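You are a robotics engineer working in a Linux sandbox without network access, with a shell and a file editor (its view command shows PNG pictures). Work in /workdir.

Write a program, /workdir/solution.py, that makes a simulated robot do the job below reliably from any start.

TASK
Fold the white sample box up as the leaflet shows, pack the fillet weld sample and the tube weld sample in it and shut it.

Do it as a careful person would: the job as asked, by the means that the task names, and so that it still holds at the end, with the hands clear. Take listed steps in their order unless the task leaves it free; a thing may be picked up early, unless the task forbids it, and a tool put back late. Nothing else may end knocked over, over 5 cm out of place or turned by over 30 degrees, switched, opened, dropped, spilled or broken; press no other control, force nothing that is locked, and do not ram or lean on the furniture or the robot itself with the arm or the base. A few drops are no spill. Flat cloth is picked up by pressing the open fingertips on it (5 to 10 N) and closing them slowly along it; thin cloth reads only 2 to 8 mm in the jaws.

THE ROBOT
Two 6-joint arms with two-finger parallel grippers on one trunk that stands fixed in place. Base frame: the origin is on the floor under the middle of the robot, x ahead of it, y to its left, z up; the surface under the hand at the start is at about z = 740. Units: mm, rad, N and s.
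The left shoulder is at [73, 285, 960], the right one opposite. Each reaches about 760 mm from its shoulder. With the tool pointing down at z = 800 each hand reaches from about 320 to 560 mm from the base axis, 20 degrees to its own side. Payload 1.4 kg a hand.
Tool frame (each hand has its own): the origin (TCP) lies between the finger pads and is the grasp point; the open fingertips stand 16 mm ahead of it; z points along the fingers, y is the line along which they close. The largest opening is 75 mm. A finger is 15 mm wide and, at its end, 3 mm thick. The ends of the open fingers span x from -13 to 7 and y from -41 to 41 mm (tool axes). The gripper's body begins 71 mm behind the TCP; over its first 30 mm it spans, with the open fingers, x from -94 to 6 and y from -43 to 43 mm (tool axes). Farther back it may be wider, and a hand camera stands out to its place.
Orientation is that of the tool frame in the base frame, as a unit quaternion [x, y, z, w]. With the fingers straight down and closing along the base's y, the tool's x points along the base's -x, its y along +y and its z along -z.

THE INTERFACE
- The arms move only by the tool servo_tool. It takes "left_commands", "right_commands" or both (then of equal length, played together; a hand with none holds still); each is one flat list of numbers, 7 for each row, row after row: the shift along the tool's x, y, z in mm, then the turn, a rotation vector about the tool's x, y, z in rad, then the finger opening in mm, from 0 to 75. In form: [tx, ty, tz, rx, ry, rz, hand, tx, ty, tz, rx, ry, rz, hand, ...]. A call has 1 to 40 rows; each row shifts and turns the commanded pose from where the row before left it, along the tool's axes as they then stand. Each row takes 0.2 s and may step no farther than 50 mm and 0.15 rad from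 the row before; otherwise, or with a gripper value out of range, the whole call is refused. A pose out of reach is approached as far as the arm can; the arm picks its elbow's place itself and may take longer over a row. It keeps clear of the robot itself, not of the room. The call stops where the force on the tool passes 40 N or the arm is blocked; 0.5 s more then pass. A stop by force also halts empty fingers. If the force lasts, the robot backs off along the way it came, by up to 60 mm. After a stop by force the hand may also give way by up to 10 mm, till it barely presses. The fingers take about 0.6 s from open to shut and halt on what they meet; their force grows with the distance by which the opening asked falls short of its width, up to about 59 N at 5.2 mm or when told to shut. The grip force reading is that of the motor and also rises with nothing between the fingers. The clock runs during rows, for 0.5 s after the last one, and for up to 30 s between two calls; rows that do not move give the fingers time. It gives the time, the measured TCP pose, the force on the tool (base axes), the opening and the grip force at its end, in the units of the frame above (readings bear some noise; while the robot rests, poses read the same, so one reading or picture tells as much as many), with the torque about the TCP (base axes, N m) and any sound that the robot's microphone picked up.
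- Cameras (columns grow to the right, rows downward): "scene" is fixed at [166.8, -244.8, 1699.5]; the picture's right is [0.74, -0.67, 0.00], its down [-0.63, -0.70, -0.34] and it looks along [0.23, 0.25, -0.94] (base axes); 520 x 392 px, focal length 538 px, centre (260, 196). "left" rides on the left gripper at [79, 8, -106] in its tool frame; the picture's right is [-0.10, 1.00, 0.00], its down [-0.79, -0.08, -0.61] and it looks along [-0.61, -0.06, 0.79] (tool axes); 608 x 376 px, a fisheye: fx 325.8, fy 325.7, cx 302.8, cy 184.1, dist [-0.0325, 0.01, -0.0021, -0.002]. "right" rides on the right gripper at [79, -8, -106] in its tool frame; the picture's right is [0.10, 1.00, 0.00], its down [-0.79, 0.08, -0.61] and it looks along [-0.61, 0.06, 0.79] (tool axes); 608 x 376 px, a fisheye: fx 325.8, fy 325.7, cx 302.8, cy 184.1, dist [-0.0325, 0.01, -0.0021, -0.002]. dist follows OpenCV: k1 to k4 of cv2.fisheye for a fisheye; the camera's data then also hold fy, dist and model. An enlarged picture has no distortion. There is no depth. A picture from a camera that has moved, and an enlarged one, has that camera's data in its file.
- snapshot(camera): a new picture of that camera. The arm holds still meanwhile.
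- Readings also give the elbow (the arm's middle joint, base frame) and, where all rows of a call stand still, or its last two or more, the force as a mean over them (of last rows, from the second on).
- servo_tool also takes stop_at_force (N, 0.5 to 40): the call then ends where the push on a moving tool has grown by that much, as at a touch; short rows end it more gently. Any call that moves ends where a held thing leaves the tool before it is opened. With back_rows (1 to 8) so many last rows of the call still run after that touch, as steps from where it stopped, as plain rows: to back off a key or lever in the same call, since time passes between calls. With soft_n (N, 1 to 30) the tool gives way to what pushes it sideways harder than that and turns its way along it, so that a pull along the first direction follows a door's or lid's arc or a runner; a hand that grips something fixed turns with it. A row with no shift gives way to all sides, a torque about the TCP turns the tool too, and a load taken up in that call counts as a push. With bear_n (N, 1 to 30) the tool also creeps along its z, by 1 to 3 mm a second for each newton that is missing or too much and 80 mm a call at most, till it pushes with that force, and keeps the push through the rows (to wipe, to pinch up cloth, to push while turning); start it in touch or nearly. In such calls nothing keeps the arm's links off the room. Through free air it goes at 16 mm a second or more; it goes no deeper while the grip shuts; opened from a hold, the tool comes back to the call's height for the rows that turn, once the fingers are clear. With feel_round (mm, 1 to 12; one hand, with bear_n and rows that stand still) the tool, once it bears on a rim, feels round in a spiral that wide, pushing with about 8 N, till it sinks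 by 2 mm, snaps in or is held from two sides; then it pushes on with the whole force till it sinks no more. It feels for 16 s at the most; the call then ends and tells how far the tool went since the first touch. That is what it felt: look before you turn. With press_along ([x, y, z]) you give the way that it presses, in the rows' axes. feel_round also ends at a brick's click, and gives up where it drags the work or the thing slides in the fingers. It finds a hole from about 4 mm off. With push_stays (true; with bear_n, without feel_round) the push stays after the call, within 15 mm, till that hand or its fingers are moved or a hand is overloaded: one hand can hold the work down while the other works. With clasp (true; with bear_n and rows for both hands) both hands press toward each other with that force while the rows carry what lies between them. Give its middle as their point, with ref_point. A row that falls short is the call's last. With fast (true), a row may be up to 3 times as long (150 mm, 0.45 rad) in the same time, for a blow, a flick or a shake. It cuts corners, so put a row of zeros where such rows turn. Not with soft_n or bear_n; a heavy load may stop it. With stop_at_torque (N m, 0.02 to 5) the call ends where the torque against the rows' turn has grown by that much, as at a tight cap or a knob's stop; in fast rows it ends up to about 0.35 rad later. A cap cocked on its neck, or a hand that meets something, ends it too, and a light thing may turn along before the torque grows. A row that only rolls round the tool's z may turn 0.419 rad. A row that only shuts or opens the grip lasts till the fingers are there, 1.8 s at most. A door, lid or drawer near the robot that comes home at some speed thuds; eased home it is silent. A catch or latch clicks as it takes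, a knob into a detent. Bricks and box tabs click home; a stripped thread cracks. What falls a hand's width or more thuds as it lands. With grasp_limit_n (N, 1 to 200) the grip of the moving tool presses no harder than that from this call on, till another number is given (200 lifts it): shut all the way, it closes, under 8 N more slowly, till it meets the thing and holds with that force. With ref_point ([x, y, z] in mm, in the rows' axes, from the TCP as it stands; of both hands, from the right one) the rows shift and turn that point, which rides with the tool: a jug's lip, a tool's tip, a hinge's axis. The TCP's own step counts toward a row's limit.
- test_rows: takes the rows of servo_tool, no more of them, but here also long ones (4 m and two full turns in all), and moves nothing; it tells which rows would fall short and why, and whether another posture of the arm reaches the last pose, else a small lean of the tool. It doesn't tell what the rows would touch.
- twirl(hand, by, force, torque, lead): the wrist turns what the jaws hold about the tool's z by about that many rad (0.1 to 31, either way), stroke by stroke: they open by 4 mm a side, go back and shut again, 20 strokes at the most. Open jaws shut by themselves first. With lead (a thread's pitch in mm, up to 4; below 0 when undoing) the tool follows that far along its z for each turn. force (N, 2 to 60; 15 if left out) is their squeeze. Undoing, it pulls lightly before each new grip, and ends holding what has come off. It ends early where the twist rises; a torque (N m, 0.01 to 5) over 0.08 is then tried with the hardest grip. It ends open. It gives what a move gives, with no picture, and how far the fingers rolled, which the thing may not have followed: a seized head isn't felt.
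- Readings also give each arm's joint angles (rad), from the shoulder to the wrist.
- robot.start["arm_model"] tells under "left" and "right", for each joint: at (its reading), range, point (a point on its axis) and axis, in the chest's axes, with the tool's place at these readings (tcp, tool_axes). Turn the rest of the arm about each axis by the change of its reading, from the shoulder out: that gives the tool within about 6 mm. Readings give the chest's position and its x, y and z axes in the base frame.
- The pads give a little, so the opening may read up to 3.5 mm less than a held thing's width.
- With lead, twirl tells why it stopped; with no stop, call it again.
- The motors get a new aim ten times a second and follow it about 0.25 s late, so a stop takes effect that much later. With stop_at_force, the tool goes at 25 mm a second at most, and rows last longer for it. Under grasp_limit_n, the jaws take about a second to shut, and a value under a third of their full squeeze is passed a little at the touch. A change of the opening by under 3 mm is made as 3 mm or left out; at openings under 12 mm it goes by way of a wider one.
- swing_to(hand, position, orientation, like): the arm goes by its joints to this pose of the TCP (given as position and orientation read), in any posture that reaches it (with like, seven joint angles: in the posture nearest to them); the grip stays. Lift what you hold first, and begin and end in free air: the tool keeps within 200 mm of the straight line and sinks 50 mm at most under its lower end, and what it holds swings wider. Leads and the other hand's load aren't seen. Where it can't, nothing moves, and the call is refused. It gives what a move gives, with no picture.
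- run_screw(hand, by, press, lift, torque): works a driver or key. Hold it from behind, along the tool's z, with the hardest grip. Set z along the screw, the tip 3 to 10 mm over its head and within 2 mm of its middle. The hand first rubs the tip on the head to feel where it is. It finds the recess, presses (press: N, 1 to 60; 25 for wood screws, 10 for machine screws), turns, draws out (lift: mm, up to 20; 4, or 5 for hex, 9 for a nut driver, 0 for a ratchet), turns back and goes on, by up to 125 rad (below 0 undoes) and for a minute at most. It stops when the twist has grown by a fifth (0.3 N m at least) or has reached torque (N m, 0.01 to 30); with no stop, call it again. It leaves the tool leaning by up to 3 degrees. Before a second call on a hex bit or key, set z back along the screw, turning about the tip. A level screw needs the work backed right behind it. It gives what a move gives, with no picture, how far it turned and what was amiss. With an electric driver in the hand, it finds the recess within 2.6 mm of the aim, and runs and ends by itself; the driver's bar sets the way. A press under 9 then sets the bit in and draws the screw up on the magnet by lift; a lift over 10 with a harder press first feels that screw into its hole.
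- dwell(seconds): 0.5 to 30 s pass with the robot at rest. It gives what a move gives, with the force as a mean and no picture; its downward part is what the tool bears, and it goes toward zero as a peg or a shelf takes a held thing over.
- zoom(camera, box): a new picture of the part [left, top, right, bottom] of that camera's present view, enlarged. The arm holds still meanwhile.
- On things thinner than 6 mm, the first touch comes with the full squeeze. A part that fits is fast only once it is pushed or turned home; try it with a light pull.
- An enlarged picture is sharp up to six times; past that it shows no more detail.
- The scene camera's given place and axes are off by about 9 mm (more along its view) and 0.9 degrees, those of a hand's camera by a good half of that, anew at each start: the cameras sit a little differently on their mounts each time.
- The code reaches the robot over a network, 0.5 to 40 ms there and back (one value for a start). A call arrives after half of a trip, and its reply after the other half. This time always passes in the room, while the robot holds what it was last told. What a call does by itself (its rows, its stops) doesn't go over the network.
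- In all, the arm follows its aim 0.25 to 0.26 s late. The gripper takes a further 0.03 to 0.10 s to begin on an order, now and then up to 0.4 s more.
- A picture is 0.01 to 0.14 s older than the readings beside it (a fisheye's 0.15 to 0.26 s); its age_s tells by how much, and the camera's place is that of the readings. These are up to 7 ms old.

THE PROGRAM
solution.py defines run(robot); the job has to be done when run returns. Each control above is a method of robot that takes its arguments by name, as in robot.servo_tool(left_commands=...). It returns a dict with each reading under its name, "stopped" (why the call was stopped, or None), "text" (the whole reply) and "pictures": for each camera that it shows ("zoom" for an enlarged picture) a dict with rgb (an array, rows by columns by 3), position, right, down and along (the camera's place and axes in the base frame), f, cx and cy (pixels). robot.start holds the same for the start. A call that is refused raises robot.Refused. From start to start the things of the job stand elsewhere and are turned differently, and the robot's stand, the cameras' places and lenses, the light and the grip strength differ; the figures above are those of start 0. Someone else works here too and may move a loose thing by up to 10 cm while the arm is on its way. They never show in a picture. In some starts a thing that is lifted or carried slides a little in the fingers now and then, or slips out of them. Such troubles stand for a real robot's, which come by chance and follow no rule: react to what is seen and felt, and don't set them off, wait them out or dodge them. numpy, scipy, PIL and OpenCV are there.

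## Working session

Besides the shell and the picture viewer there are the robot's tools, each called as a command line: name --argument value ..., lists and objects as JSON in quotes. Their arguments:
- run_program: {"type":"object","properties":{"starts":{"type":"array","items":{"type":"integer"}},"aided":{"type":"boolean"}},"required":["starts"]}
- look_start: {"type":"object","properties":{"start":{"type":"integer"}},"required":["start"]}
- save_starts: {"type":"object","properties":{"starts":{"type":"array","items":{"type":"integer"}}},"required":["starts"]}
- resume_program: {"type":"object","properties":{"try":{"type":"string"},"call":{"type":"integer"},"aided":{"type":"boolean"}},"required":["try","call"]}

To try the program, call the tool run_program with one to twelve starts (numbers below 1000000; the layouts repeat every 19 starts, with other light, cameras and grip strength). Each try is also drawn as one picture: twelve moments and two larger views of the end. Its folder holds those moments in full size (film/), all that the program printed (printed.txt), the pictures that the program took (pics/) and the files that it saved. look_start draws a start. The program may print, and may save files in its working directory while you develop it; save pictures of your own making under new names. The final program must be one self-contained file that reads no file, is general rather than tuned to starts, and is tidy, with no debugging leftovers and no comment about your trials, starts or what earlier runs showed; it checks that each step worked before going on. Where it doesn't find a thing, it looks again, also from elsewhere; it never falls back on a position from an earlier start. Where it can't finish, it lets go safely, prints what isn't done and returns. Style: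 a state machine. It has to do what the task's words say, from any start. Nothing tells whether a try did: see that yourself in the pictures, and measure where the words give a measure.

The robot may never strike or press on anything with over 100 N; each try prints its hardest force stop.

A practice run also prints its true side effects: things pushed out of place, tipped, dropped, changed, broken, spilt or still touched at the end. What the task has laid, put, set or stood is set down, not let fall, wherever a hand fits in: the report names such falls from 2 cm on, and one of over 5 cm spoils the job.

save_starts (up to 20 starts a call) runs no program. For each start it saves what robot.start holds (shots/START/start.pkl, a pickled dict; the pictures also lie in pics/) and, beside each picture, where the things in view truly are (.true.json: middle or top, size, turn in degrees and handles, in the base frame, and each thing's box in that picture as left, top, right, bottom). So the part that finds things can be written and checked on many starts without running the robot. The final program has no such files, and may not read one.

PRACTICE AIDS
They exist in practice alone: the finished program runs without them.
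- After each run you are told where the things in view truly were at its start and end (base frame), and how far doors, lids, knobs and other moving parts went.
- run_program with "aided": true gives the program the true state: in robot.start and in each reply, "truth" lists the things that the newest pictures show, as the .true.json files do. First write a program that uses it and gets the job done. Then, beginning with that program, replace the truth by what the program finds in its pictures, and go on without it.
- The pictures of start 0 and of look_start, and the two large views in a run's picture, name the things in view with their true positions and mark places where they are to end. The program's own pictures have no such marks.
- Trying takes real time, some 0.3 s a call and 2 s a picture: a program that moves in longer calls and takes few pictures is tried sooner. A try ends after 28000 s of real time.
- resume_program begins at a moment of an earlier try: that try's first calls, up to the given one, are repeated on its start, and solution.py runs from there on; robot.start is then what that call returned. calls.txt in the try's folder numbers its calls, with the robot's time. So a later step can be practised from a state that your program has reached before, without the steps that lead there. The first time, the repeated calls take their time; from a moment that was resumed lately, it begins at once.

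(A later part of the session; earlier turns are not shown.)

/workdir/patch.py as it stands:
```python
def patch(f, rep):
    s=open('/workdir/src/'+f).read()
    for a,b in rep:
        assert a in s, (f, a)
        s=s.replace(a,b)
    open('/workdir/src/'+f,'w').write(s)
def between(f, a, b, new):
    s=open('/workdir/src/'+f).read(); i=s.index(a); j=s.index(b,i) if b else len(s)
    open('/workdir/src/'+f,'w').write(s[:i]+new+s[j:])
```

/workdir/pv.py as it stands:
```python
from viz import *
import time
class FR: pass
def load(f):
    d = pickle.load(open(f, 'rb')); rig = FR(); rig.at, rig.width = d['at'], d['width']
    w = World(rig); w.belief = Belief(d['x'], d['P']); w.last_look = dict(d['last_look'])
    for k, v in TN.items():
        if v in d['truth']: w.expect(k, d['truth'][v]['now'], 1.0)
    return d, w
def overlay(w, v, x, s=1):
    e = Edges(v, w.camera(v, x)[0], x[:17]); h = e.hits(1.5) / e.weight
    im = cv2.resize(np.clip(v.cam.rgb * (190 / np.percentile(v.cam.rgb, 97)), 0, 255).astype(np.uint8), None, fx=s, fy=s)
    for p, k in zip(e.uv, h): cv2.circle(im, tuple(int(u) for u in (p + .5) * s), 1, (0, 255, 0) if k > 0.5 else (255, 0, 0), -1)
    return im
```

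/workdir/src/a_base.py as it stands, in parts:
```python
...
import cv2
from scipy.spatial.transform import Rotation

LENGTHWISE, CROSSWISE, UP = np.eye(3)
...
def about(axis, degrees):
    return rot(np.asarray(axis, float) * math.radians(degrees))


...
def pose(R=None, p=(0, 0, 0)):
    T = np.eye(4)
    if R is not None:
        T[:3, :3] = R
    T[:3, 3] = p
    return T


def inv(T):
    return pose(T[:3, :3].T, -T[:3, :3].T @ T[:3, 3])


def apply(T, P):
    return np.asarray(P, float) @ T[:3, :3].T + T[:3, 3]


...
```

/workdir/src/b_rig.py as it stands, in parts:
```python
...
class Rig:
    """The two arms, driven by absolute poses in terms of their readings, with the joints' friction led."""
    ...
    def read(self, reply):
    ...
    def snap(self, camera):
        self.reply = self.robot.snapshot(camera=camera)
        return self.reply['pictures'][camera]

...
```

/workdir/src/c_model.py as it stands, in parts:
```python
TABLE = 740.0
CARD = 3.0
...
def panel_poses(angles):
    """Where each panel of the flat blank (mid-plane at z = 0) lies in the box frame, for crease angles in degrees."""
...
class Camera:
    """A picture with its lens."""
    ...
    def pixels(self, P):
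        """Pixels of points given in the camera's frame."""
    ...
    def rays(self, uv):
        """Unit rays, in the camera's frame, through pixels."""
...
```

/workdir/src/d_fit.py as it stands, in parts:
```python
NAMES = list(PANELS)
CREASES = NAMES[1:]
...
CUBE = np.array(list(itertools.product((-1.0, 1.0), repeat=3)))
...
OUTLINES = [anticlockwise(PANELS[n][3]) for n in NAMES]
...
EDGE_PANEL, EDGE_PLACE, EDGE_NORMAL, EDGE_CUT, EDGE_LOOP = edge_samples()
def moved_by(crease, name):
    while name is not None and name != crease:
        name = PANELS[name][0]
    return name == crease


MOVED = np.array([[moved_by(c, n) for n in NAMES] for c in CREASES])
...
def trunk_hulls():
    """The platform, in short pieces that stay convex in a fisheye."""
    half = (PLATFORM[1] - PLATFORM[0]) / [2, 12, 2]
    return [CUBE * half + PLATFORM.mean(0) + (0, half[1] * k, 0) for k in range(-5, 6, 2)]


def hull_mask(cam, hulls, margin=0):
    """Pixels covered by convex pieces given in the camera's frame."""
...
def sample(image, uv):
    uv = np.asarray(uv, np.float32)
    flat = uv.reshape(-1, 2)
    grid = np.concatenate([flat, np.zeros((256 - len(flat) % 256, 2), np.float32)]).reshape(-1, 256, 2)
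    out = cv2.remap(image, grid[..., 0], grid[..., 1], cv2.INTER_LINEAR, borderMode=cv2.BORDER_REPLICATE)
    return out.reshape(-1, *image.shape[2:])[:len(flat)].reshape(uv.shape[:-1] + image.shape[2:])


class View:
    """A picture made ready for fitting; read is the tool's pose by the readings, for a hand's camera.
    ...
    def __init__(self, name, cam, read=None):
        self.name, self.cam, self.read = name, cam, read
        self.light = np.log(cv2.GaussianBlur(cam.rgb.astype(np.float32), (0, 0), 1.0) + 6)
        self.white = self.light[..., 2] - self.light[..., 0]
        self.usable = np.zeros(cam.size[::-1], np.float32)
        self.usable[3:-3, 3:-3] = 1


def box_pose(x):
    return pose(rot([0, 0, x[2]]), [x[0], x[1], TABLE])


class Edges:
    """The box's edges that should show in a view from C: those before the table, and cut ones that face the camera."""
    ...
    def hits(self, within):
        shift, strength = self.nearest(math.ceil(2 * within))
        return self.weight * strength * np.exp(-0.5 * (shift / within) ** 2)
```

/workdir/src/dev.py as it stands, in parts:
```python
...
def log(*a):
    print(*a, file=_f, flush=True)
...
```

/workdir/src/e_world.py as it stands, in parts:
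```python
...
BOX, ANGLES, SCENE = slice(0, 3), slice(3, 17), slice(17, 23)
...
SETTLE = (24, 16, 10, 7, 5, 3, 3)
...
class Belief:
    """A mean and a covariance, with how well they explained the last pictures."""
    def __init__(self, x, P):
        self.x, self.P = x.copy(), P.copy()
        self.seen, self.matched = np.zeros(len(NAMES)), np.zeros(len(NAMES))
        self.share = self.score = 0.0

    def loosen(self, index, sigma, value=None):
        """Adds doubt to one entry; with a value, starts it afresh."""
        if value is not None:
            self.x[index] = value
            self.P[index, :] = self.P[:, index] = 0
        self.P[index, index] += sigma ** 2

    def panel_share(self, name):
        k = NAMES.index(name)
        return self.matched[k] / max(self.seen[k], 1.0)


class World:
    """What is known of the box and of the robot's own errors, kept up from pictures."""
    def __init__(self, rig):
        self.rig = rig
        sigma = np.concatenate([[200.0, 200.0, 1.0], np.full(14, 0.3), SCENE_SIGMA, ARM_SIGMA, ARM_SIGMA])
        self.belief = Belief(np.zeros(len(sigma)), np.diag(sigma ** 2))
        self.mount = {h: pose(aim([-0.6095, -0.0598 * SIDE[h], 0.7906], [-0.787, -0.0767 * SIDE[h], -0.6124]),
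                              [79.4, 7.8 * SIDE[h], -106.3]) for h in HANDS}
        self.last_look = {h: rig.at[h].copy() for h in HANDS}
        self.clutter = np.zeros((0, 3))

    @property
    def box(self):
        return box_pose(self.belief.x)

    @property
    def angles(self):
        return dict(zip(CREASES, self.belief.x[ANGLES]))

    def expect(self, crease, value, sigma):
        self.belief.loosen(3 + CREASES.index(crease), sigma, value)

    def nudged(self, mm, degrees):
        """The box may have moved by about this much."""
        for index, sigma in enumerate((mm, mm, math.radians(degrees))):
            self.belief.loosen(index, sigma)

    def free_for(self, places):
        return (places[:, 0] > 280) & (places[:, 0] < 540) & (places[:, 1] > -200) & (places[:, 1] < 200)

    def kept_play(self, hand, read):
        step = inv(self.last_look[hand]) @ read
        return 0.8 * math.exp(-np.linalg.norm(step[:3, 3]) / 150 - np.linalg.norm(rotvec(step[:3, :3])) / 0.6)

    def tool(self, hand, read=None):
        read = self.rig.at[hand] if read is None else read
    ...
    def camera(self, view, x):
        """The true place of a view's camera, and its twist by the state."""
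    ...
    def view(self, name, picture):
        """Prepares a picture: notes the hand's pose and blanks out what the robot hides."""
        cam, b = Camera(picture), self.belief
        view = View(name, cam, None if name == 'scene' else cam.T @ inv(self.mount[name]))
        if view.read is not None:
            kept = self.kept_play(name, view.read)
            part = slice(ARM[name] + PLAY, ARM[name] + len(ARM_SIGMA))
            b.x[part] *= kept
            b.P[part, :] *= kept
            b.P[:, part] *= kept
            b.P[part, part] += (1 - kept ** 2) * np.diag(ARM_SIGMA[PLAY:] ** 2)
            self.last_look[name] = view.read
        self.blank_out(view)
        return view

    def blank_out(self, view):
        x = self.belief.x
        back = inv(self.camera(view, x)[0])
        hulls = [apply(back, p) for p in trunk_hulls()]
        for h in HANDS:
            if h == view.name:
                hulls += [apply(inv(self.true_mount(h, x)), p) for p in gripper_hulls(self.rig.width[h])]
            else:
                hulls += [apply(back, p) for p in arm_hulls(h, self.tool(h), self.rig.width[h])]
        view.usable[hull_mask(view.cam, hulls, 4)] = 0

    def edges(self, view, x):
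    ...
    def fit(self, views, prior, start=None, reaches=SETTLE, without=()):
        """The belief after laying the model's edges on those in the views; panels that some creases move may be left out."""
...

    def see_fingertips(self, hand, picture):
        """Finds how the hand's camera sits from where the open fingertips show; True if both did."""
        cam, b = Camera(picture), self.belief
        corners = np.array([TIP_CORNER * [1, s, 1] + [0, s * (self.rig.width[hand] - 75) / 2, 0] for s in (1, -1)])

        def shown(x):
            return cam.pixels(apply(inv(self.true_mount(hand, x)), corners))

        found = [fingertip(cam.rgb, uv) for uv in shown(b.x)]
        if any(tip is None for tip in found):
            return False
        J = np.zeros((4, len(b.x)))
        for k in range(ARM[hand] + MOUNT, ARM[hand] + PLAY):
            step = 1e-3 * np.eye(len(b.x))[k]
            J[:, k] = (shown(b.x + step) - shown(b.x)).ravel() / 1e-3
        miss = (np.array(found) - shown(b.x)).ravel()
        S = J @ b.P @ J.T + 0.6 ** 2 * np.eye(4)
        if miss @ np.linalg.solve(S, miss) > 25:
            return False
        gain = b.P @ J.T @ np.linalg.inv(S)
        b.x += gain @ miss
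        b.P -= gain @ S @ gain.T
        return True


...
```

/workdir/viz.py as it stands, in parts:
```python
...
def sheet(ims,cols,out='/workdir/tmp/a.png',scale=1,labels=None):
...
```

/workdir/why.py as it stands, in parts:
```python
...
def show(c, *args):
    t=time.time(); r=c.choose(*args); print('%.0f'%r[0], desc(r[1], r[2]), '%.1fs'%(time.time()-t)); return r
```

View /workdir/tmp/a.png

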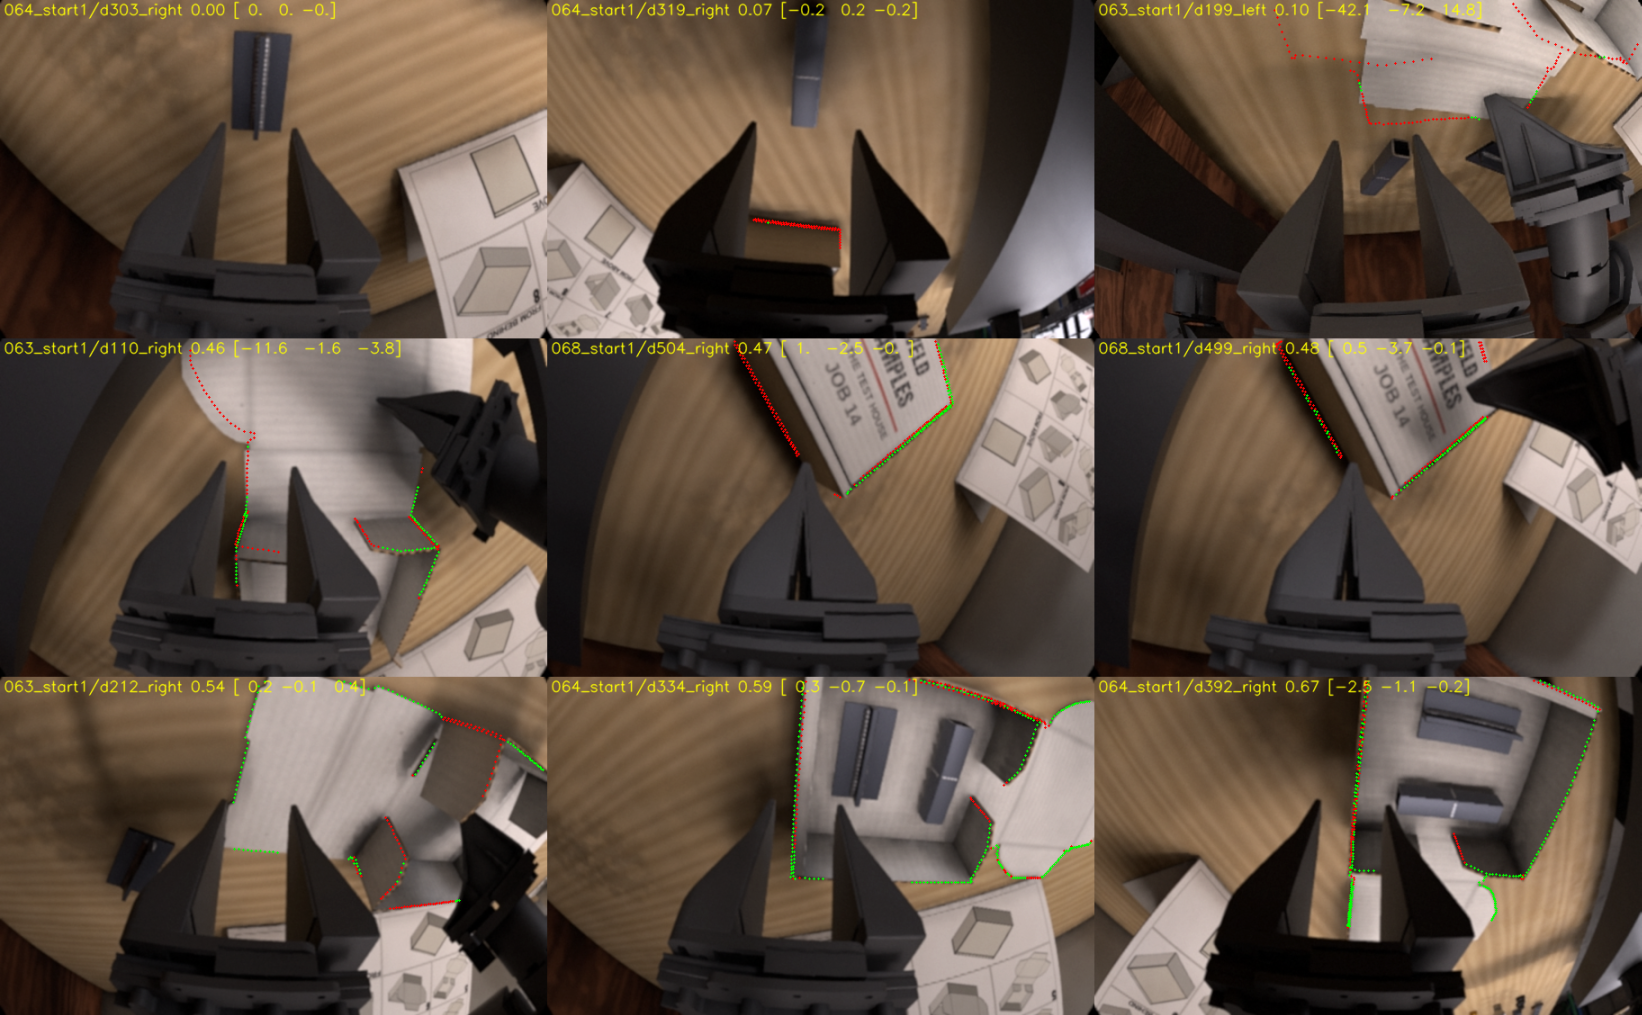

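```bash
cd /workdir; grep -h "^CKPT\|^STATE\|SHUNT\|DRAG\|  ->" runs/063*/log.txt | cut -c1-150; grep -h "^CKPT\|^STATE\|SHUNT\|DRAG\|  ->" runs/064*/log.txt | cut -c1-150; cat src/i_pack.py
```

```text
STATE turn_ear back ear+
CKPT 64 call 64 S+=85 S-=84 be+=58 be-=-22 fe+=-37 fe-=-20 box=374,15,742,38,0
STATE squash_ear back ear+
CKPT 77 call 77 S+=88 S-=84 be+=91 be-=-22 fe+=-37 fe-=-20
STATE turn_ear back ear-
CKPT 84 call 84 S+=88 S-=84 be+=91 be-=47 fe+=-37 fe-=-20
STATE squash_ear back ear-
CKPT 110 call 110 S+=88 S-=84 be+=91 be-=94 fe+=-37 fe-=-19
STATE turn_ear front ear+
SHUNT [375.  35.   0.]
  -> S-=83 box=375,34,742,0,0
CKPT 133 call 133 S+=82 be+=91 be-=94 fe+=58
STATE squash_ear front ear+
CKPT 147 call 147 S+=88 be+=91 be-=94 fe+=73
STATE squash_ear front ear+
CKPT 160 call 160 S+=89 be+=91 be-=94 fe+=90
STATE turn_ear front ear-
CKPT 177 call 177 S+=88 S-=80 be+=91 be-=94 fe+=90 fe-=67
STATE squash_ear front ear-
CKPT 199 call 199 S+=88 S-=71 be+=91 be-=94 fe+=90 fe-=89
STATE fold front
CKPT 223 call 223 S+=88 S-=71 be+=91 be-=94 fe+=90 fe-=89 F=26 box=420,41,741,-14,0
STATE nudge side-
CKPT 237 call 237 S+=88 S-=72 be+=91 be-=94 fe-=89 F=26 box=420,41,742,-14,0
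STATE roll_front front
SHUNT [425.  70. -30.]
  -> box=423,70,742,-29,0
CKPT 270 call 270 S+=88 S-=84 be+=91 be-=94 fe+=90 fe-=89 F=52 T=30 I=33
STATE roll_front front
CKPT 293 call 293 S+=89 S-=89 be+=91 be-=94 fe+=90 fe-=90 F=90 T=87 I=92
STATE pack fillet weld sample
CKPT 315 call 315 S+=89 S-=89 be+=91 be-=94 fe+=90 fe-=90 F=90 T=87 I=92 box=423,70,741,-29,0
STATE pack tube weld sample
CKPT 331 call 331 S+=89 S-=89 be+=91 be-=94 fe+=90 fe-=90 F=90 T=87 I=92
STATE fold wing+
SHUNT [ 300. -140.  -15.]
  -> T=86 I=94 box=296,-134,741,-16,0
CKPT 363 call 363 S+=89 S-=89 be+=91 be-=94 T=86 I=94 box=296,-134,742,-16,0
STATE fold wing+
CKPT 381 call 381 S+=89 S-=89 be+=91 be-=94 T=86 I=94 w+=88
STATE fold wing-
SHUNT [ 325. -175.  -30.]
  -> box=317,-168,741,-31,0
CKPT 415 call 415 S+=89 S-=89 be+=91 be-=94 T=86 I=94 w+=88 w-=87
STATE fold flap
CKPT 440 call 440 S+=89 S-=89 be+=91 be-=94 fe+=90 T=86 I=94 w+=88 w-=87 fl=88 box=316,-168,742,-31,0
CKPT lid0 call 453 S+=89 S-=89 be+=91 be-=94 fe+=90 F=90 T=86 I=94 w+=88 w-=87 fl=88 box=316,-168,741,-31,0
CKPT lid1 call 471 S+=89 S-=89 be+=91 be-=94 fe+=90 F=90 T=86 I=94 w+=88 w-=87


# Pairs of places (x, y, turn) in the box; either sample may take either place of a pair.
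BERTHS = [((0, -32, 0), (0, 40, 0)), ((-34, 8, 90), (34, 8, 90))]
CARRY_HEIGHT = 100.0


def on_table(x, y, degrees, height=0.0):
    return pose(about(UP, degrees), (x, y, height))


class Sample:
    """A weld sample: its size, how thick it is where it is gripped, and where it lies (a pose in the base frame)."""

    def __init__(self, name, size, thickness, clearance):
        self.name, self.size, self.thickness, self.clearance = name, np.array(size, float), thickness, clearance
        self.T, self.berth = None, None

    def points(self):
        grid = np.array([(x, y, 1.0) for x in np.linspace(-0.5, 0.5, 7) for y in (-0.5, 0, 0.5)])
        return apply(self.T, grid * self.size)

    def grip(self, finger, slant, lean=0.0, skew=0.0):
        """The tool's pose in the sample's frame, with the fingers' lowest corner just clear of what is under them."""
        R = about(UP, skew) @ about(LENGTHWISE, lean) @ about(CROSSWISE, slant) @ aim(-UP, finger * CROSSWISE)
        T = finger_at(np.zeros(3), R)
        ends = np.vstack([(FINGER_END + [0, self.thickness / 2 + 6, 0]) * [1, s, 1] for s in (1, -1)])
        return pose(p=(self.clearance - apply(T, ends)[:, 2].min()) * UP) @ T


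def plan_carry(crew, sample, berths, others):
    """The easiest way to take a sample to one of these places in the box: cost, hand, pick pose, set pose, berth."""
    world, card = crew.world, crew.card()
    grips = list(itertools.product((1, -1), range(-40, 41, 10)))
    turns = list(itertools.product((0, 12, -12, 24, -24), (0, 14, -14, 28, -28)))
    picks = np.array([[sample.T @ sample.grip(*grip, *turn) for turn in turns] for grip in grips])
    pick_cost = np.array([[(slant / 20) ** 2 + (lean / 8) ** 2 + (skew / 10) ** 2 for lean, skew in turns] for _, slant in grips])
    ends = list(itertools.product(berths, (0, 180), (0, 10, -10), (0, 10, -10)))
    sets = np.array([[on_table(x, y, turn + flip, CARD) @ about_end(sample, tilt, lean) @ sample.grip(*grip)
                      for (x, y, turn), flip, tilt, lean in ends] for grip in grips])
    set_cost = np.array([(tilt / 5) ** 2 + (lean / 5) ** 2 for _, _, tilt, lean in ends])

    def room(hand, T, opening, height):
        flat = T.reshape(-1, 4, 4)
        stops = [Poses(world, hand, hovering(flat, h), opening, NO_PUSH) for h in (0, height)]
        gaps = [np.minimum.reduce([p.room, p.gap_to(card, 6), p.gap_to(others, 8)]) for p in stops]
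        return np.minimum(*gaps).reshape(T.shape[:2])

    best = (np.inf, None, None, None, None)
    for hand in HANDS:
        taking = pick_cost + tightness(room(hand, picks, sample.thickness + 30, 60))
        if np.isfinite(taking).any():
            setting = set_cost + tightness(room(hand, world.box @ sets, sample.thickness + 14, 80))
            total = taking.min(1) + setting.min(1)
            g = total.argmin()
            if total[g] < best[0]:
                k = setting[g].argmin()
                best = (total[g], hand, inv(sample.T) @ picks[g, taking[g].argmin()], sets[g, k], ends[k][0])
    return best


def about_end(sample, tilt, lean):
    """A sample tipped along and across its length, resting on its lowest edge."""
    rise = sample.size[:2] / 2 @ np.abs(np.sin(np.radians([tilt, lean])))
    return pose(about(CROSSWISE, tilt) @ about(LENGTHWISE, lean), rise * UP)


def carry(crew, sample, hand, pick, place):
    """Grips a sample and sets it down in the box; True if it was still held when it got there."""
    world, rig = crew.world, crew.rig
    wide, loose = sample.thickness + 30.0, sample.thickness + 14.0

    def go(*ways, **options):
        return rig.move(hand, *[Way(world.reading_for(hand, w.T), w.opening, w.push, w.pace) for w in ways], **options)

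    def holding():
        return sample.thickness - 4 < rig.width[hand] < sample.thickness + 14 and rig.width[hand] > 1.0

    T = sample.T @ pick
    go(Way(hovering(T, 22), wide, pace=16))
    rig.settle(hand)
    go(Way(T, wide, pace=6))
    go(Way(T, 0.0, pace=6), rest=4)
    if not holding():
        go(Way(T, wide, pace=8), Way(hovering(T, 70), wide, pace=16))
        return False
    go(Way(hovering(T, 10), 0.0, UP, 6), Way(hovering(T, 70), 0.0, UP, 16))
    crew.travel(hand, world.box @ hovering(place, CARRY_HEIGHT), 0.0)
    world.look(hand)
    if not holding():
        return False
    crew.perform(hand, [Way(hovering(place, 10), 0.0, UP, 14), Way(place, 0.0, -2 * UP, 3)], rest=2)
    crew.perform(hand, [Way(place, loose, pace=4), Way(place, loose), Way(hovering(place, CARRY_HEIGHT), loose, pace=14)])
    return True
```

```bash
cd /workdir; cat > t31.py <<'EOF'
from pv import *
for k in range(19):
    st=pickle.load(open('shots/%d/start.pkl'%k,'rb')); out=[]
    for n,p in st['pictures'].items():
        v=View(n,Camera(p)); L=v.light; bright=L[...,0]>np.log(45)
        w=v.white[bright]; g=(L[...,1]-L[...,0])[bright]
        top=np.percentile(w,97); sel=(w<top-0.3)&(w>top-0.85)
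        if sel.sum()<500: out.append('%s none top %.2f'%(n[0],top)); continue
        m=np.median(w[sel]); near=np.abs(w-m)<0.1
        out.append('%s top %.2f wood %.2f sd %.2f g %.2f R %3d'%(n[0],top,m,np.std(w[sel]),np.median(g[near]),np.exp(np.median(L[...,0][bright][near]))))
    print(k,' | '.join(out), st['pictures']['scene']['position'], int(st['pictures']['scene']['f']), np.round(st['left_position']), np.round(st['right_position'])) if k in(0,3,6,7,14,18,11,13) else print(k,' | '.join(out))
EOF
python3 t31.py
```

```text
0 s top -0.05 wood -0.51 sd 0.04 g -0.19 R 114 | r top -0.03 wood -0.49 sd 0.16 g -0.17 R 150 | l top -0.00 wood -0.45 sd 0.07 g -0.15 R 186 [ 166.8 -244.8 1699.5] 538 [273.  13. 953.] [ 280. -277. 1028.]
1 s top -0.06 wood -0.54 sd 0.05 g -0.23 R 160 | r top -0.09 wood -0.49 sd 0.12 g -0.22 R 104 | l top -0.10 wood -0.50 sd 0.06 g -0.21 R 108
2 s top -0.14 wood -0.65 sd 0.17 g -0.23 R 166 | r top -0.19 wood -0.62 sd 0.10 g -0.23 R 143 | l top 0.02 wood -0.55 sd 0.06 g -0.19 R 179
3 s top -0.13 wood -0.60 sd 0.07 g -0.23 R 143 | r top -0.19 wood -0.60 sd 0.11 g -0.22 R 135 | l top -0.11 wood -0.53 sd 0.06 g -0.19 R 130 [ 415.   879.1 1417.7] 406 [293. 160. 976.] [319. -95. 953.]
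4 s top -0.14 wood -0.62 sd 0.04 g -0.24 R 135 | r top -0.11 wood -0.58 sd 0.11 g -0.21 R 148 | l top -0.21 wood -0.63 sd 0.07 g -0.23 R 142
5 s top -0.12 wood -0.53 sd 0.09 g -0.20 R 154 | r top -0.05 wood -0.48 sd 0.06 g -0.16 R 128 | l top -0.13 wood -0.54 sd 0.05 g -0.20 R 133
6 s top -0.10 wood -0.55 sd 0.04 g -0.20 R 145 | r top -0.05 wood -0.48 sd 0.04 g -0.18 R 122 | l top -0.10 wood -0.50 sd 0.04 g -0.18 R 167 [ 568.6  584.8 1440.7] 483 [315. 347. 948.] [ 276. -369.  993.]
7 s top -0.13 wood -0.61 sd 0.05 g -0.25 R 145 | r top -0.08 wood -0.54 sd 0.12 g -0.21 R 142 | l top -0.10 wood -0.57 sd 0.06 g -0.20 R 153 [  56.9 1044.4 1598.2] 538 [333. 214. 952.] [265. -67. 977.]
8 s top -0.11 wood -0.57 sd 0.06 g -0.22 R 127 | r top -0.09 wood -0.52 sd 0.05 g -0.18 R 112 | l top -0.05 wood -0.53 sd 0.06 g -0.18 R 139
9 s top -0.05 wood -0.58 sd 0.15 g -0.21 R 187 | r top -0.15 wood -0.55 sd 0.10 g -0.20 R 116 | l top -0.05 wood -0.54 sd 0.04 g -0.24 R 140
10 s top -0.13 wood -0.61 sd 0.04 g -0.22 R 151 | r top -0.16 wood -0.64 sd 0.05 g -0.25 R 135 | l top -0.19 wood -0.62 sd 0.06 g -0.24 R 127
11 s top -0.08 wood -0.57 sd 0.08 g -0.22 R 139 | r top -0.05 wood -0.48 sd 0.09 g -0.19 R 138 | l top 0.02 wood -0.45 sd 0.05 g -0.15 R 152 [ 370.1  885.2 1454.9] 382 [260. 470. 952.] [ 312. -120.  953.]
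12 s top 0.01 wood -0.49 sd 0.05 g -0.16 R 159 | r top -0.14 wood -0.55 sd 0.06 g -0.21 R 112 | l top -0.13 wood -0.54 sd 0.06 g -0.20 R 151
13 s top -0.01 wood -0.49 sd 0.12 g -0.16 R 142 | r top -0.09 wood -0.53 sd 0.10 g -0.18 R 129 | l top -0.03 wood -0.48 sd 0.03 g -0.16 R 142 [ 414.8  812.  1563.3] 413 [309. 541. 952.] [264. -73. 993.]
14 s top -0.02 wood -0.52 sd 0.13 g -0.19 R 134 | r top 0.04 wood -0.74 sd 0.15 g -0.49 R  64 | l top -0.12 wood -0.60 sd 0.14 g -0.25 R 141 [ 154.  -496.6 1689.1] 355 [ 293.  162. 1026.] [ 270. -459. 1011.]
15 s top -0.10 wood -0.53 sd 0.06 g -0.19 R 129 | r top -0.13 wood -0.56 sd 0.05 g -0.20 R 105 | l top -0.10 wood -0.52 sd 0.05 g -0.17 R 114
16 s top -0.08 wood -0.57 sd 0.04 g -0.21 R 152 | r top -0.16 wood -0.58 sd 0.03 g -0.21 R 101 | l top -0.12 wood -0.54 sd 0.04 g -0.19 R 137
17 s top -0.18 wood -0.64 sd 0.10 g -0.27 R 144 | r top -0.06 wood -0.54 sd 0.15 g -0.23 R 125 | l top -0.13 wood -0.55 sd 0.07 g -0.21 R 137
18 s top -0.13 wood -0.61 sd 0.09 g -0.21 R  96 | r top -0.18 wood -0.59 sd 0.07 g -0.21 R 120 | l top -0.21 wood -0.64 sd 0.06 g -0.23 R 126 [  52.5 -392.8 2142.7] 476 [272.  28. 983.] [ 317. -236.  952.]
```

```bash
cd /workdir; cat > /tmp/m.py <<'EOF'
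import sys; sys.path.insert(0,'/workdir')
from pv import *
ims=[]
def add(p, box):
    v=View('x',Camera(p)); l,t,r,b=box
    f=lambda a: cv2.resize(a[t:b,l:r],(300,225),interpolation=cv2.INTER_NEAREST)
    g=np.clip((v.white+0.7)*280,0,255).astype(np.uint8)
    ims.extend([f(np.clip(v.cam.rgb*1.4,0,255).astype(np.uint8)), f(cv2.applyColorMap(g,cv2.COLORMAP_TURBO)[...,::-1])])
for f,box in (('064_start1/d334_right',(250,0,520,202)),('064_start1/d392_right',(280,0,560,210)),('063_start1/d199_left',(240,110,480,290)),('063_start1/d212_right',(60,120,260,270))):
    add(pickle.load(open('/workdir/runs/%s.pkl'%f,'rb'))['pic'],box)
for k,box in ((3,(160,110,300,215)),(6,(230,60,350,150)),(14,(280,170,380,245)),(11,(240,85,340,160)),(13,(190,100,330,205))):
    add(pickle.load(open('/workdir/shots/%d/start.pkl'%k,'rb'))['pictures']['scene'],box)
sheet(ims,6,scale=0.9)
EOF
python3 /tmp/m.py
```

```text
(no output)
```

View /workdir/tmp/a.png

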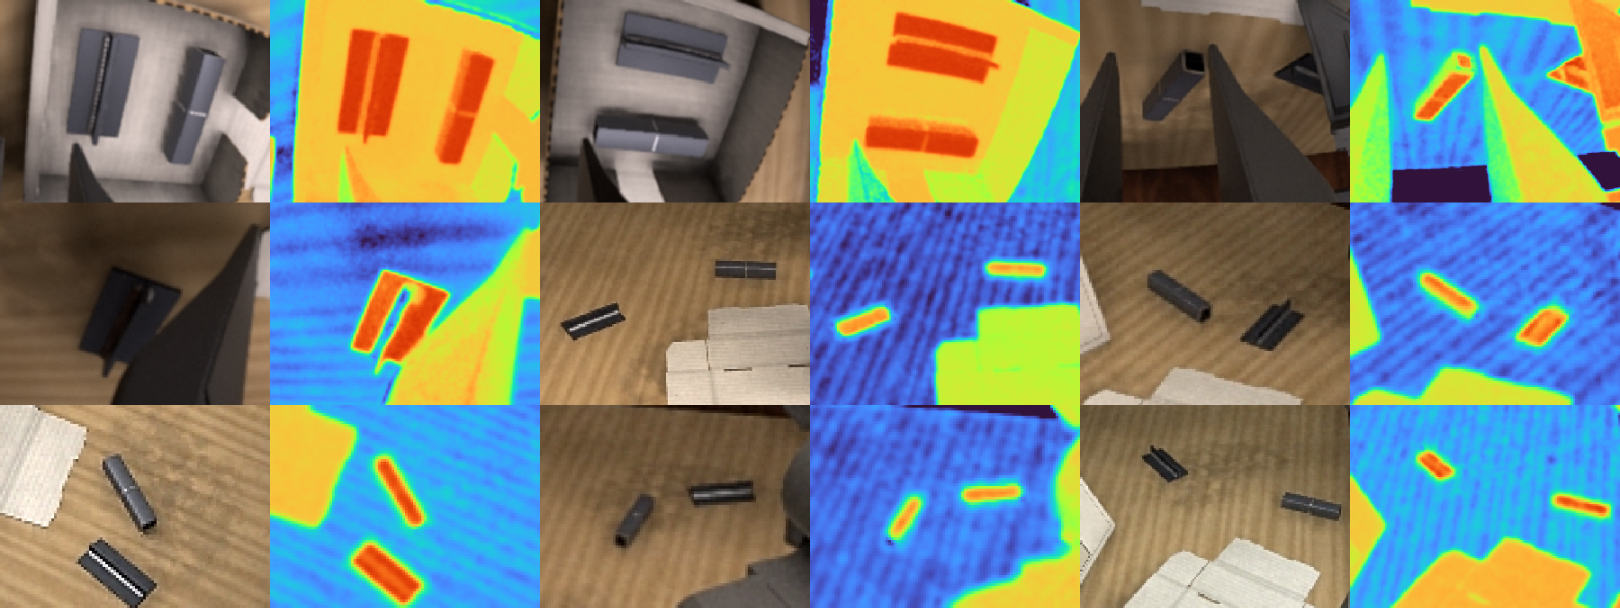

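```bash
cd /workdir; cat > /tmp/p.py <<'EOF'
import sys; sys.path.insert(0, '/workdir')
from patch import *
patch('d_fit.py', [("""        self.light = np.log(cv2.GaussianBlur(cam.rgb.astype(np.float32), (0, 0), 1.0) + 6)
        self.white = self.light[..., 2] - self.light[..., 0]
        self.usable = np.zeros(cam.size[::-1], np.float32)
        self.usable[3:-3, 3:-3] = 1
""", """        red, green, blue = np.log(cv2.GaussianBlur(cam.rgb.astype(np.float32), (0, 0), 1.0) + 6).transpose(2, 0, 1)
        self.white = blue - red
        woody = (red > math.log(45)) & (np.abs(self.white - WOOD_TONE) < 0.2) & (np.abs(green - red - 0.38 * WOOD_TONE) < 0.12)
        tone, bright = (np.median(self.white[woody]), np.median(red[woody])) if woody.sum() > 500 else (WOOD_TONE, math.log(120))
        self.pale = self.white - np.float32(tone)
        self.wood = (np.abs(self.pale + 0.05) < 0.2) & (np.abs(green - red - 0.38 * self.white) < 0.08)
        self.lit = red > bright - 0.9
        self.usable = None
"""), ("CUBE = ", "WOOD_TONE = -0.56\nCUBE = ")])
open('/workdir/src/d_fit.py', 'a').write('''

def best_places(view, C, evidence, faces, near, reach, turns, cell, band, blots=()):
    """For each turn, where on the table round near a thing's faces best cover the evidence, with a band free of it round them.

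    Blots are parts that count neither way. Gives (score, x, y, turn), the best first."""
    eye, places = C[:3, 3], []

    def shadow(points, turn):
        P = apply(box_pose((*near, turn)), points)
        return (eye[:2] + (P[:, :2] - eye[:2]) * (eye[2] - TABLE) / np.maximum(eye[2] - P[:, 2:], 40) - near) / cell

    def filled(pieces, turn):
        mask = np.zeros((2 * radius + 1,) * 2, np.float32)
        for points in pieces:
            cv2.fillConvexPoly(mask, cv2.convexHull(((shadow(points, turn) + radius) * 16).astype(np.int32)), 1.0, shift=4)
        return mask

    radius = int(min(max(np.abs(shadow(np.vstack(faces), turn)).max() for turn in turns), 420 / cell) + band / cell + 1)
    steps = np.arange(-radius - int(reach / cell), radius + int(reach / cell) + 1) * cell
    Q = apply(inv(C), np.stack([*np.meshgrid(near[0] + steps, near[1] + steps), np.full((len(steps),) * 2, TABLE)], -1))
    ground = sample((evidence * view.usable).astype(np.float32), view.cam.pixels(Q)) * (Q[..., 2] > 10)
    for turn in turns:
        shape = filled(faces, turn)
        template = (2 * shape - cv2.dilate(shape, np.ones((2 * round(band / cell) + 1,) * 2))) * (1 - filled(blots, turn))
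        scores = cv2.GaussianBlur(cv2.matchTemplate(ground, template, cv2.TM_CCORR), (0, 0), 1.5)
        _, score, _, at = cv2.minMaxLoc(scores)
        places.append((score / np.abs(template).sum(), *(near + steps[np.array(at) + radius]), turn))
    return sorted(places, reverse=True)
''')
open('/workdir/src/e_table.py', 'w').write('''

CELL = 10.0
VOXELS = np.stack(np.meshgrid(np.arange(150, 861, CELL), np.arange(-640, 641, CELL), TABLE + np.arange(0, 301, 25), indexing='ij'), -1)


def on_table(x, y, degrees, height=0.0):
    return pose(about(UP, degrees), (x, y, height))


class Kind:
    """A kind of weld sample: its size, the height of the face that shows, how thick it is where it is gripped, and how far over the table."""

    def __init__(self, name, size, face, thickness, clearance, blots=()):
        self.name, self.size, self.thickness, self.clearance, self.blots = name, np.array(size, float), thickness, clearance, blots
        self.faces = [CUBE * self.size * [0.5, 0.5, 0] + face * UP]


KINDS = [Kind('tube weld sample', (90, 20, 20), 20.0, 20.0, 4.0),
         Kind('fillet weld sample', (80, 40, 18), 3.0, 3.0, 6.0, [CUBE * (40, 3, 7.5) + 10.5 * UP])]


class Sample:
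    """A weld sample that was seen, with its pose in the base frame."""

    def __init__(self, kind, T):
        self.kind, self.T = kind, T

    def points(self):
        return apply(self.T, np.array([(x, y, 1.0) for x in np.linspace(-0.5, 0.5, 7) for y in (-0.5, 0, 0.5)]) * self.kind.size)

    def distance(self, other):
        return np.linalg.norm(self.T[:2, 3] - other.T[:2, 3])


def steel_evidence(view, card):
    """Above zero where a picture is as blue as the samples' upper faces, which are bluer than card."""
    on_card = (cv2.dilate(card, np.ones((7, 7))) > 0) & (view.usable > 0)
    card_tone = np.percentile(view.pale[on_card], 65) if on_card.any() else 0.0
    return np.clip((view.pale - np.where(on_card, max(card_tone, 0.4) + 0.1, 0.28)) / 0.08, -1, 1)


def spot_samples(view, C, card, steel):
    """The samples that show in a view."""
    found = []
    _, _, stats, centres = cv2.connectedComponentsWithStats((steel * view.usable > 0).astype(np.uint8))
    for area, centre in zip(stats[1:, 4], centres[1:]):
        ray = C[:3, :3] @ view.cam.rays(centre)
        distance = (TABLE + 10 - C[2, 3]) / min(ray[2], -0.01)
        if ray[2] > -0.45 or not 450 < area * distance ** 2 / view.cam.f.prod() / -ray[2] < 5000:
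            continue
        for kind in KINDS:
            best = (0, *(C[:2, 3] + distance * ray[:2]), 0.0)
            for reach, turns, cell in ((26, np.arange(0, 180, 12), 2.0), (6, np.arange(-9, 10, 1.5), 1.0)):
                best = best_places(view, C, steel, kind.faces, np.array(best[1:3]), reach, best[3] + np.radians(turns), cell, 7, kind.blots)[0]
            found.append((best[0], Sample(kind, pose(p=CARD * sample(card, centre) * UP) @ box_pose(best[1:]))))
    samples = []
    for score, new in sorted(found, key=lambda entry: -entry[0]):
        if score > 0.6 and all(new.distance(old) > 32 for old in samples):
            samples.append(new)
    return samples


class Table:
    """The table's top and what stands on it: room through which a camera has seen wood is free."""

    def __init__(self):
        self.free = np.zeros(VOXELS.shape[:3], bool)
        self.top = np.zeros(VOXELS.shape[:2], np.uint8)
        self.blocked = self.free.copy()
        self.obstacles = np.zeros((0, 3))

    def carve(self, view, C, known, samples):
        """Takes in a view, in which known marks the box."""
        Q = apply(inv(C), VOXELS)
        clear = (view.wood | (cv2.dilate(known, np.ones((9, 9))) > 0)) * view.usable
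        self.free |= (Q[..., 2] > 40) & (sample(cv2.erode(clear, np.ones((3, 3))), view.cam.pixels(Q)) > 0.99)
        for thing in samples:
            self.free[np.linalg.norm(VOXELS[..., :2] - thing.T[:2, 3], axis=-1) < 62] = True
        ground = cv2.morphologyEx(self.free[..., 0].astype(np.uint8), cv2.MORPH_OPEN, np.ones((3, 3)))
        if ground.any():
            cv2.fillConvexPoly(self.top, cv2.convexHull(cv2.findNonZero(ground)), 1)
        footing = cv2.morphologyEx(cv2.erode(self.top, np.ones((5, 5))) * ~self.free[..., 0], cv2.MORPH_OPEN, np.ones((3, 3)))
        self.blocked = np.logical_and.accumulate(~self.free, -1) & (footing[..., None] > 0)
        skin = self.blocked & ~ndimage.binary_erosion(self.blocked, np.ones((5, 5, 1)))
        self.obstacles = VOXELS[::2, ::2][skin[::2, ::2]] + 12 * UP

    def room(self, points, things):
        """How far points are from anything that stands on the table or from these things, and how far inside its edges."""
        def cells(P):
            return tuple(np.moveaxis(np.clip(np.round((P[..., :2] - VOXELS[0, 0, 0, :2]) / CELL).astype(int), 0, np.array(self.top.shape) - 1), -1, 0))

        taken = self.blocked[..., 0].copy()
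        taken[cells(things)] = True
        return (CELL * ndimage.distance_transform_edt(mask)[cells(points)] for mask in (~taken, self.top))
''')
patch('e_world.py', [
("""        self.clutter = np.zeros((0, 3))
""", """        self.table, self.samples, self.views = Table(), [], {}
"""),
("""    def expect(self, crease, value, sigma):
        self.belief.loosen(3 + CREASES.index(crease), sigma, value)
""", """    @property
    def loose(self):
        return [thing for thing in self.samples if not self.packed(thing)]

    @property
    def clutter(self):
        return np.vstack([self.table.obstacles] + [thing.points() for thing in self.samples])

    def packed(self, thing):
        return self.angles['top'] > 75 and np.abs(apply(inv(self.box), thing.T[:3, 3])[:2]).max() < 70

    def doubt(self, crease):
        return math.sqrt(self.belief.P.diagonal()[3 + CREASES.index(crease)])

    def expect(self, crease, value, sigma):
        self.belief.loosen(3 + CREASES.index(crease), sigma, value)
"""),
("""        return (places[:, 0] > 280) & (places[:, 0] < 540) & (places[:, 1] > -200) & (places[:, 1] < 200)
""", """        \"\"\"Whether the box can slide to these places without leaving the table or meeting anything.\"\"\"
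        home, frames = self.belief.x[BOX], panel_poses(self.angles)
        outline = np.vstack([apply(frames[NAMES[k]], [*p, 0.0]) for k, p in zip(EDGE_PANEL[::4], EDGE_PLACE[::4])])
        way = home + np.linspace(0, 1, 5)[:, None, None] * (places - home)
        turned = (outline[:, 0] + 1j * outline[:, 1]) * np.exp(1j * way[..., 2:])
        points = way[..., None, :2] + np.stack([turned.real, turned.imag], -1)
        gap, depth = self.table.room(points, np.vstack([np.zeros((0, 3))] + [thing.points() for thing in self.loose]))
        gap, depth = gap.min(-1), depth[..., EDGE_PANEL[::4] == 0].min(-1)
        return (gap.min(0) >= np.minimum(gap[0], 25)) & (depth.min(0) >= np.minimum(depth[0], 20))
"""),
("""        back = inv(self.camera(view, x)[0])
        hulls = [apply(back, p) for p in trunk_hulls()]
""", """        back = inv(self.camera(view, x)[0])
        hulls = [apply(back, p) for p in trunk_hulls()]
"""),
("""        view.usable[hull_mask(view.cam, hulls, 4)] = 0
""", """        view.usable = np.pad(~hull_mask(view.cam, hulls, 4)[3:-3, 3:-3], 3).astype(np.float32)
"""),
("""        self.blank_out(view)
        return view
""", """        self.blank_out(view)
        self.views[name] = view
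        return view
"""),
("""    def see_fingertips(""", '''    def locate(self, view, without):
        """Fits the box where it should be; if that fails, seeks it farther off, as far as it may have gone."""
        prior = self.belief
        best = self.fit([view], prior, without=without)
        spread = math.sqrt(prior.P[0, 0])
        if (best.share < 0.7 and best.seen.sum() > 25) or spread > 15:
            moved = Belief(prior.x, prior.P)
            for index, sigma in enumerate((40, 40, 0.25)):
                moved.loosen(index, sigma)
            faces = [apply(T, np.pad(outline, ((0, 0), (0, 1)))) for outline, T in zip(OUTLINES, panel_poses(self.angles).values())]
            turns = prior.x[2] + np.radians(np.arange(-180, 180, 5) if prior.P[2, 2] > 0.3 else np.arange(-32, 33, 4))
            card = np.clip((view.pale - 0.2) / 0.08, -1, 1) * (view.lit | view.wood)
            for _, *place in best_places(view, self.camera(view, prior.x)[0], card, faces, prior.x[:2], 110 + 2 * spread, turns, 5.0, 25)[:4]:
                for belief, penalty in ((prior, 0), (moved, 10)):
                    other = self.fit([view], belief, np.concatenate([place, prior.x[3:]]), without=without)
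                    other.score -= penalty
                    best = max(best, other, key=lambda b: b.score)
        return best

    def scan(self, view, x, crease, without):
        """The angle at which a crease's panels best fit a view, or None if no angle stands out."""
        C, state = self.camera(view, x)[0], x[:17].copy()
        tied = [3 + CREASES.index(name) for name in (('top', 'inner') if crease == 'top' else (crease,))]
        counted = MOVED[tied[0] - 3] & ~MOVED[[CREASES.index(name) for name in without if moved_by(crease, name)]].any(0)
        angles = np.arange(-60, 131, 2.5) if 'ear' in crease else np.arange(0, 111, 2.0)
        scores = -np.minimum(((angles - state[tied[0]]) / max(self.doubt(crease), 6)) ** 2 / 2, 5)
        for k, state[tied] in enumerate(angles):
            edges = Edges(view, C, state)
            scores[k] += (edges.hits(2.5) - 0.35 * edges.weight) @ counted[edges.panel]
        best = scores.argmax()
        rival = scores[np.abs(angles - angles[best]) > 14].max()
        return angles[best] if scores[best] > max(rival, -1) + 3.5 else None

    def look(self, name):
        """Takes a picture and learns from it of the box, its creases and the samples; False if the box is not where it should show."""
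        view = self.view(name, self.rig.snap(name))
        unknown = [crease for crease in CREASES if self.doubt(crease) > 8]
        seen = self.locate(view, unknown)
        if seen.share > 0.4 or seen.seen.sum() < 25:
            misfits = [crease for k, crease in enumerate(CREASES, 1) if seen.seen[k] > 12 and seen.matched[k] < 0.3 * seen.seen[k]]
            for crease in CREASES:
                if crease in unknown + misfits and crease != 'inner' and not any(moved_by(c, crease) for c in unknown if c != crease):
                    names = ('top', 'inner') if crease == 'top' else (crease,)
                    rest = [c for c in unknown if c not in names]
                    angle = self.scan(view, seen.x, crease, rest)
                    for c in names if angle is not None else ():
                        self.expect(c, angle, 4.0)
                        seen.x[3 + CREASES.index(c)], unknown = angle, rest
            if seen.moved:
                self.nudged(40, 15)
            seen = self.fit([view], self.belief, seen.x, SETTLE[2:], unknown)
        fits = seen.share > 0.5 and seen.matched.sum() > 20
        if fits:
            self.belief = seen
        return fits or seen.seen.sum() < 70

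    def spot(self, name, survey=False):
        """Brings the list of samples up to date from a camera's last picture; a survey also maps the table."""
        view = self.views[name]
        C = self.camera(view, self.belief.x)[0]
        card = Edges(view, C, self.belief.x[:17]).card
        steel = steel_evidence(view, card)
        found = spot_samples(view, C, card, steel)
        for old in self.samples:
            uv = view.cam.pixels(apply(inv(C), old.points()))
            gone = sample(view.usable * view.wood, uv).min() > 0.99
            if not gone and all(old.distance(new) > 40 for new in found):
                found.append(old)
        self.samples = found[:2]
        if survey:
            self.table.carve(view, C, card, self.samples)

    def see_fingertips('''),
("        self.share = self.score = 0.0\n", "        self.share, self.score, self.moved = 0.0, 0.0, False\n"),
("                    other.score -= penalty\n", "                    other.score, other.moved = other.score - penalty, belief is moved\n"),
("""
    def panel_share(self, name):
        k = NAMES.index(name)
        return self.matched[k] / max(self.seen[k], 1.0)
""", ""),
])
s = open('/workdir/src/i_pack.py').read()
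s = s.replace('''def on_table(x, y, degrees, height=0.0):
    return pose(about(UP, degrees), (x, y, height))


''', '')
open('/workdir/src/i_pack.py', 'w').write(s[:s.index('class Sample')] + s[s.index('def plan_carry'):])
EOF
python3 /tmp/p.py; head -8 src/a_base.py; sed -i 's/^from scipy.spatial.transform import Rotation/from scipy import ndimage\nfrom scipy.spatial.transform import Rotation/' src/a_base.py
cat > t32.py <<'EOF'
from pv import *
import json
ims=[]
for k in range(19):
    st=pickle.load(open('shots/%d/start.pkl'%k,'rb'))
    rb=FR(); rb.start=st; rig=Rig(rb); rig.snap=lambda n: st['pictures'][n]
    w=World(rig); w.belief.x[:2]=420,60
    t=time.time(); ok=w.look('scene'); t1=time.time()-t; w.spot('scene',True); t2=time.time()-t-t1
    th={x['name']:x for x in (lambda j: j if isinstance(j,list) else j['things'])(json.load(open('shots/%d/pics/000_scene.true.json'%k)))}
    b=th['white sample box']
    out=''
    for s in w.samples:
        n=min((n for n in th if 'weld sample' in n),key=lambda n:np.linalg.norm(th[n]['centre'][:2]-s.T[:2,3]))
        out+=' %s/%s %s %.0f'%(s.kind.name[:3],n[:3],(s.T[:2,3]-th[n]['centre'][:2]).round(),(math.degrees(math.atan2(s.T[1,0],s.T[0,0]))-th[n]['yaw']+90)%180-90)
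    print(k,ok,'%.2f/%d'%(w.belief.share,w.belief.seen.sum()),(w.belief.x[:3]*[1,1,57.3]-[*b['centre'][:2],b['yaw']]),'t %.1f %.1f'%(t1,t2),out,len(w.table.obstacles))
    m=np.dstack([w.table.blocked.sum(-1)*19,w.table.top*90,w.table.free[...,0]*120]).astype(np.uint8)[::-1,::-1]
    ims.append(cv2.resize(m,None,fx=2,fy=2,interpolation=cv2.INTER_NEAREST))
sheet(ims,5,labels=list(range(19)))
EOF
python3 t32.py
```

```text
import copy
import itertools
import math
import numpy as np
import cv2
from scipy.spatial.transform import Rotation

LENGTHWISE, CROSSWISE, UP = np.eye(3)
0 False 0.00/0 [121.  55. -30.] t 0.4 0.1  2976
1 True 0.96/88 [-5.4 14.5 -0.1] t 0.4 0.1  1633
2 True 0.94/36 [-11.1  44.    0.1] t 0.4 0.5  2812
3 True 0.98/179 [ 7.5 14.7 -0.1] t 0.5 0.2  fil/fil [ 7. 13.] 2 fil/tub [7. 3.] -4 665
4 False 0.00/0 [110. -50.  33.] t 0.5 0.1  1658
5 True 0.98/175 [-7.1 -0.4  0.1] t 0.5 0.2  fil/fil [-6. -1.] -11 fil/tub [-22. -13.] 4 671
6 True 0.98/203 [4.5 9.8 1.2] t 0.5 0.3  fil/tub [ 0. -2.] 4 fil/fil [9. 8.] -3 890
7 True 0.95/153 [-2.8 14.6  0.6] t 0.5 0.2  1809
8 False 0.00/0 [-26. -94.  10.] t 0.4 0.2  tub/tub [-3.  5.] 0 2294
9 True 0.95/37 [ 3.2 -9.4 -0.7] t 0.4 0.5  tub/tub [ 3. -4.] 1 2842
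10 True 0.98/191 [-9.6 14.7  0.1] t 0.5 0.2  fil/fil [-8. 15.] 3 1684
11 True 0.95/164 [ 0.7 11.4  0.1] t 0.5 0.2  fil/fil [ 3. 14.] 4 tub/tub [-2. 25.] 2 1600
12 False 0.00/0 [125.   6. -19.] t 0.5 0.1  fil/tub [-11.  -9.] 1 1719
13 True 0.91/132 [12.2 -3.5 -0. ] t 0.4 0.4  fil/tub [ 12. -19.] 2 fil/fil [10. -2.] 10 1483
14 True 0.99/83 [ -2.5 -13.9   1.1] t 0.5 0.6  tub/tub [ -3. -11.] 2 fil/fil [-0. -9.] 2 875
15 True 0.98/213 [-5.2  9.4  0.2] t 0.5 0.2  fil/tub [-1. -0.] -0 1556
16 True 0.97/117 [-1.9 -6.3 -0.4] t 0.5 0.2  1500
17 True 0.94/193 [-31.7  -0.8  -0.8] t 0.5 0.2  fil/fil [-36.  -3.] 2 1809
18 True 0.00/0 [ 89.  25. -31.] t 0.5 0.1  tub/tub [-14.  -5.] 0 3057
```

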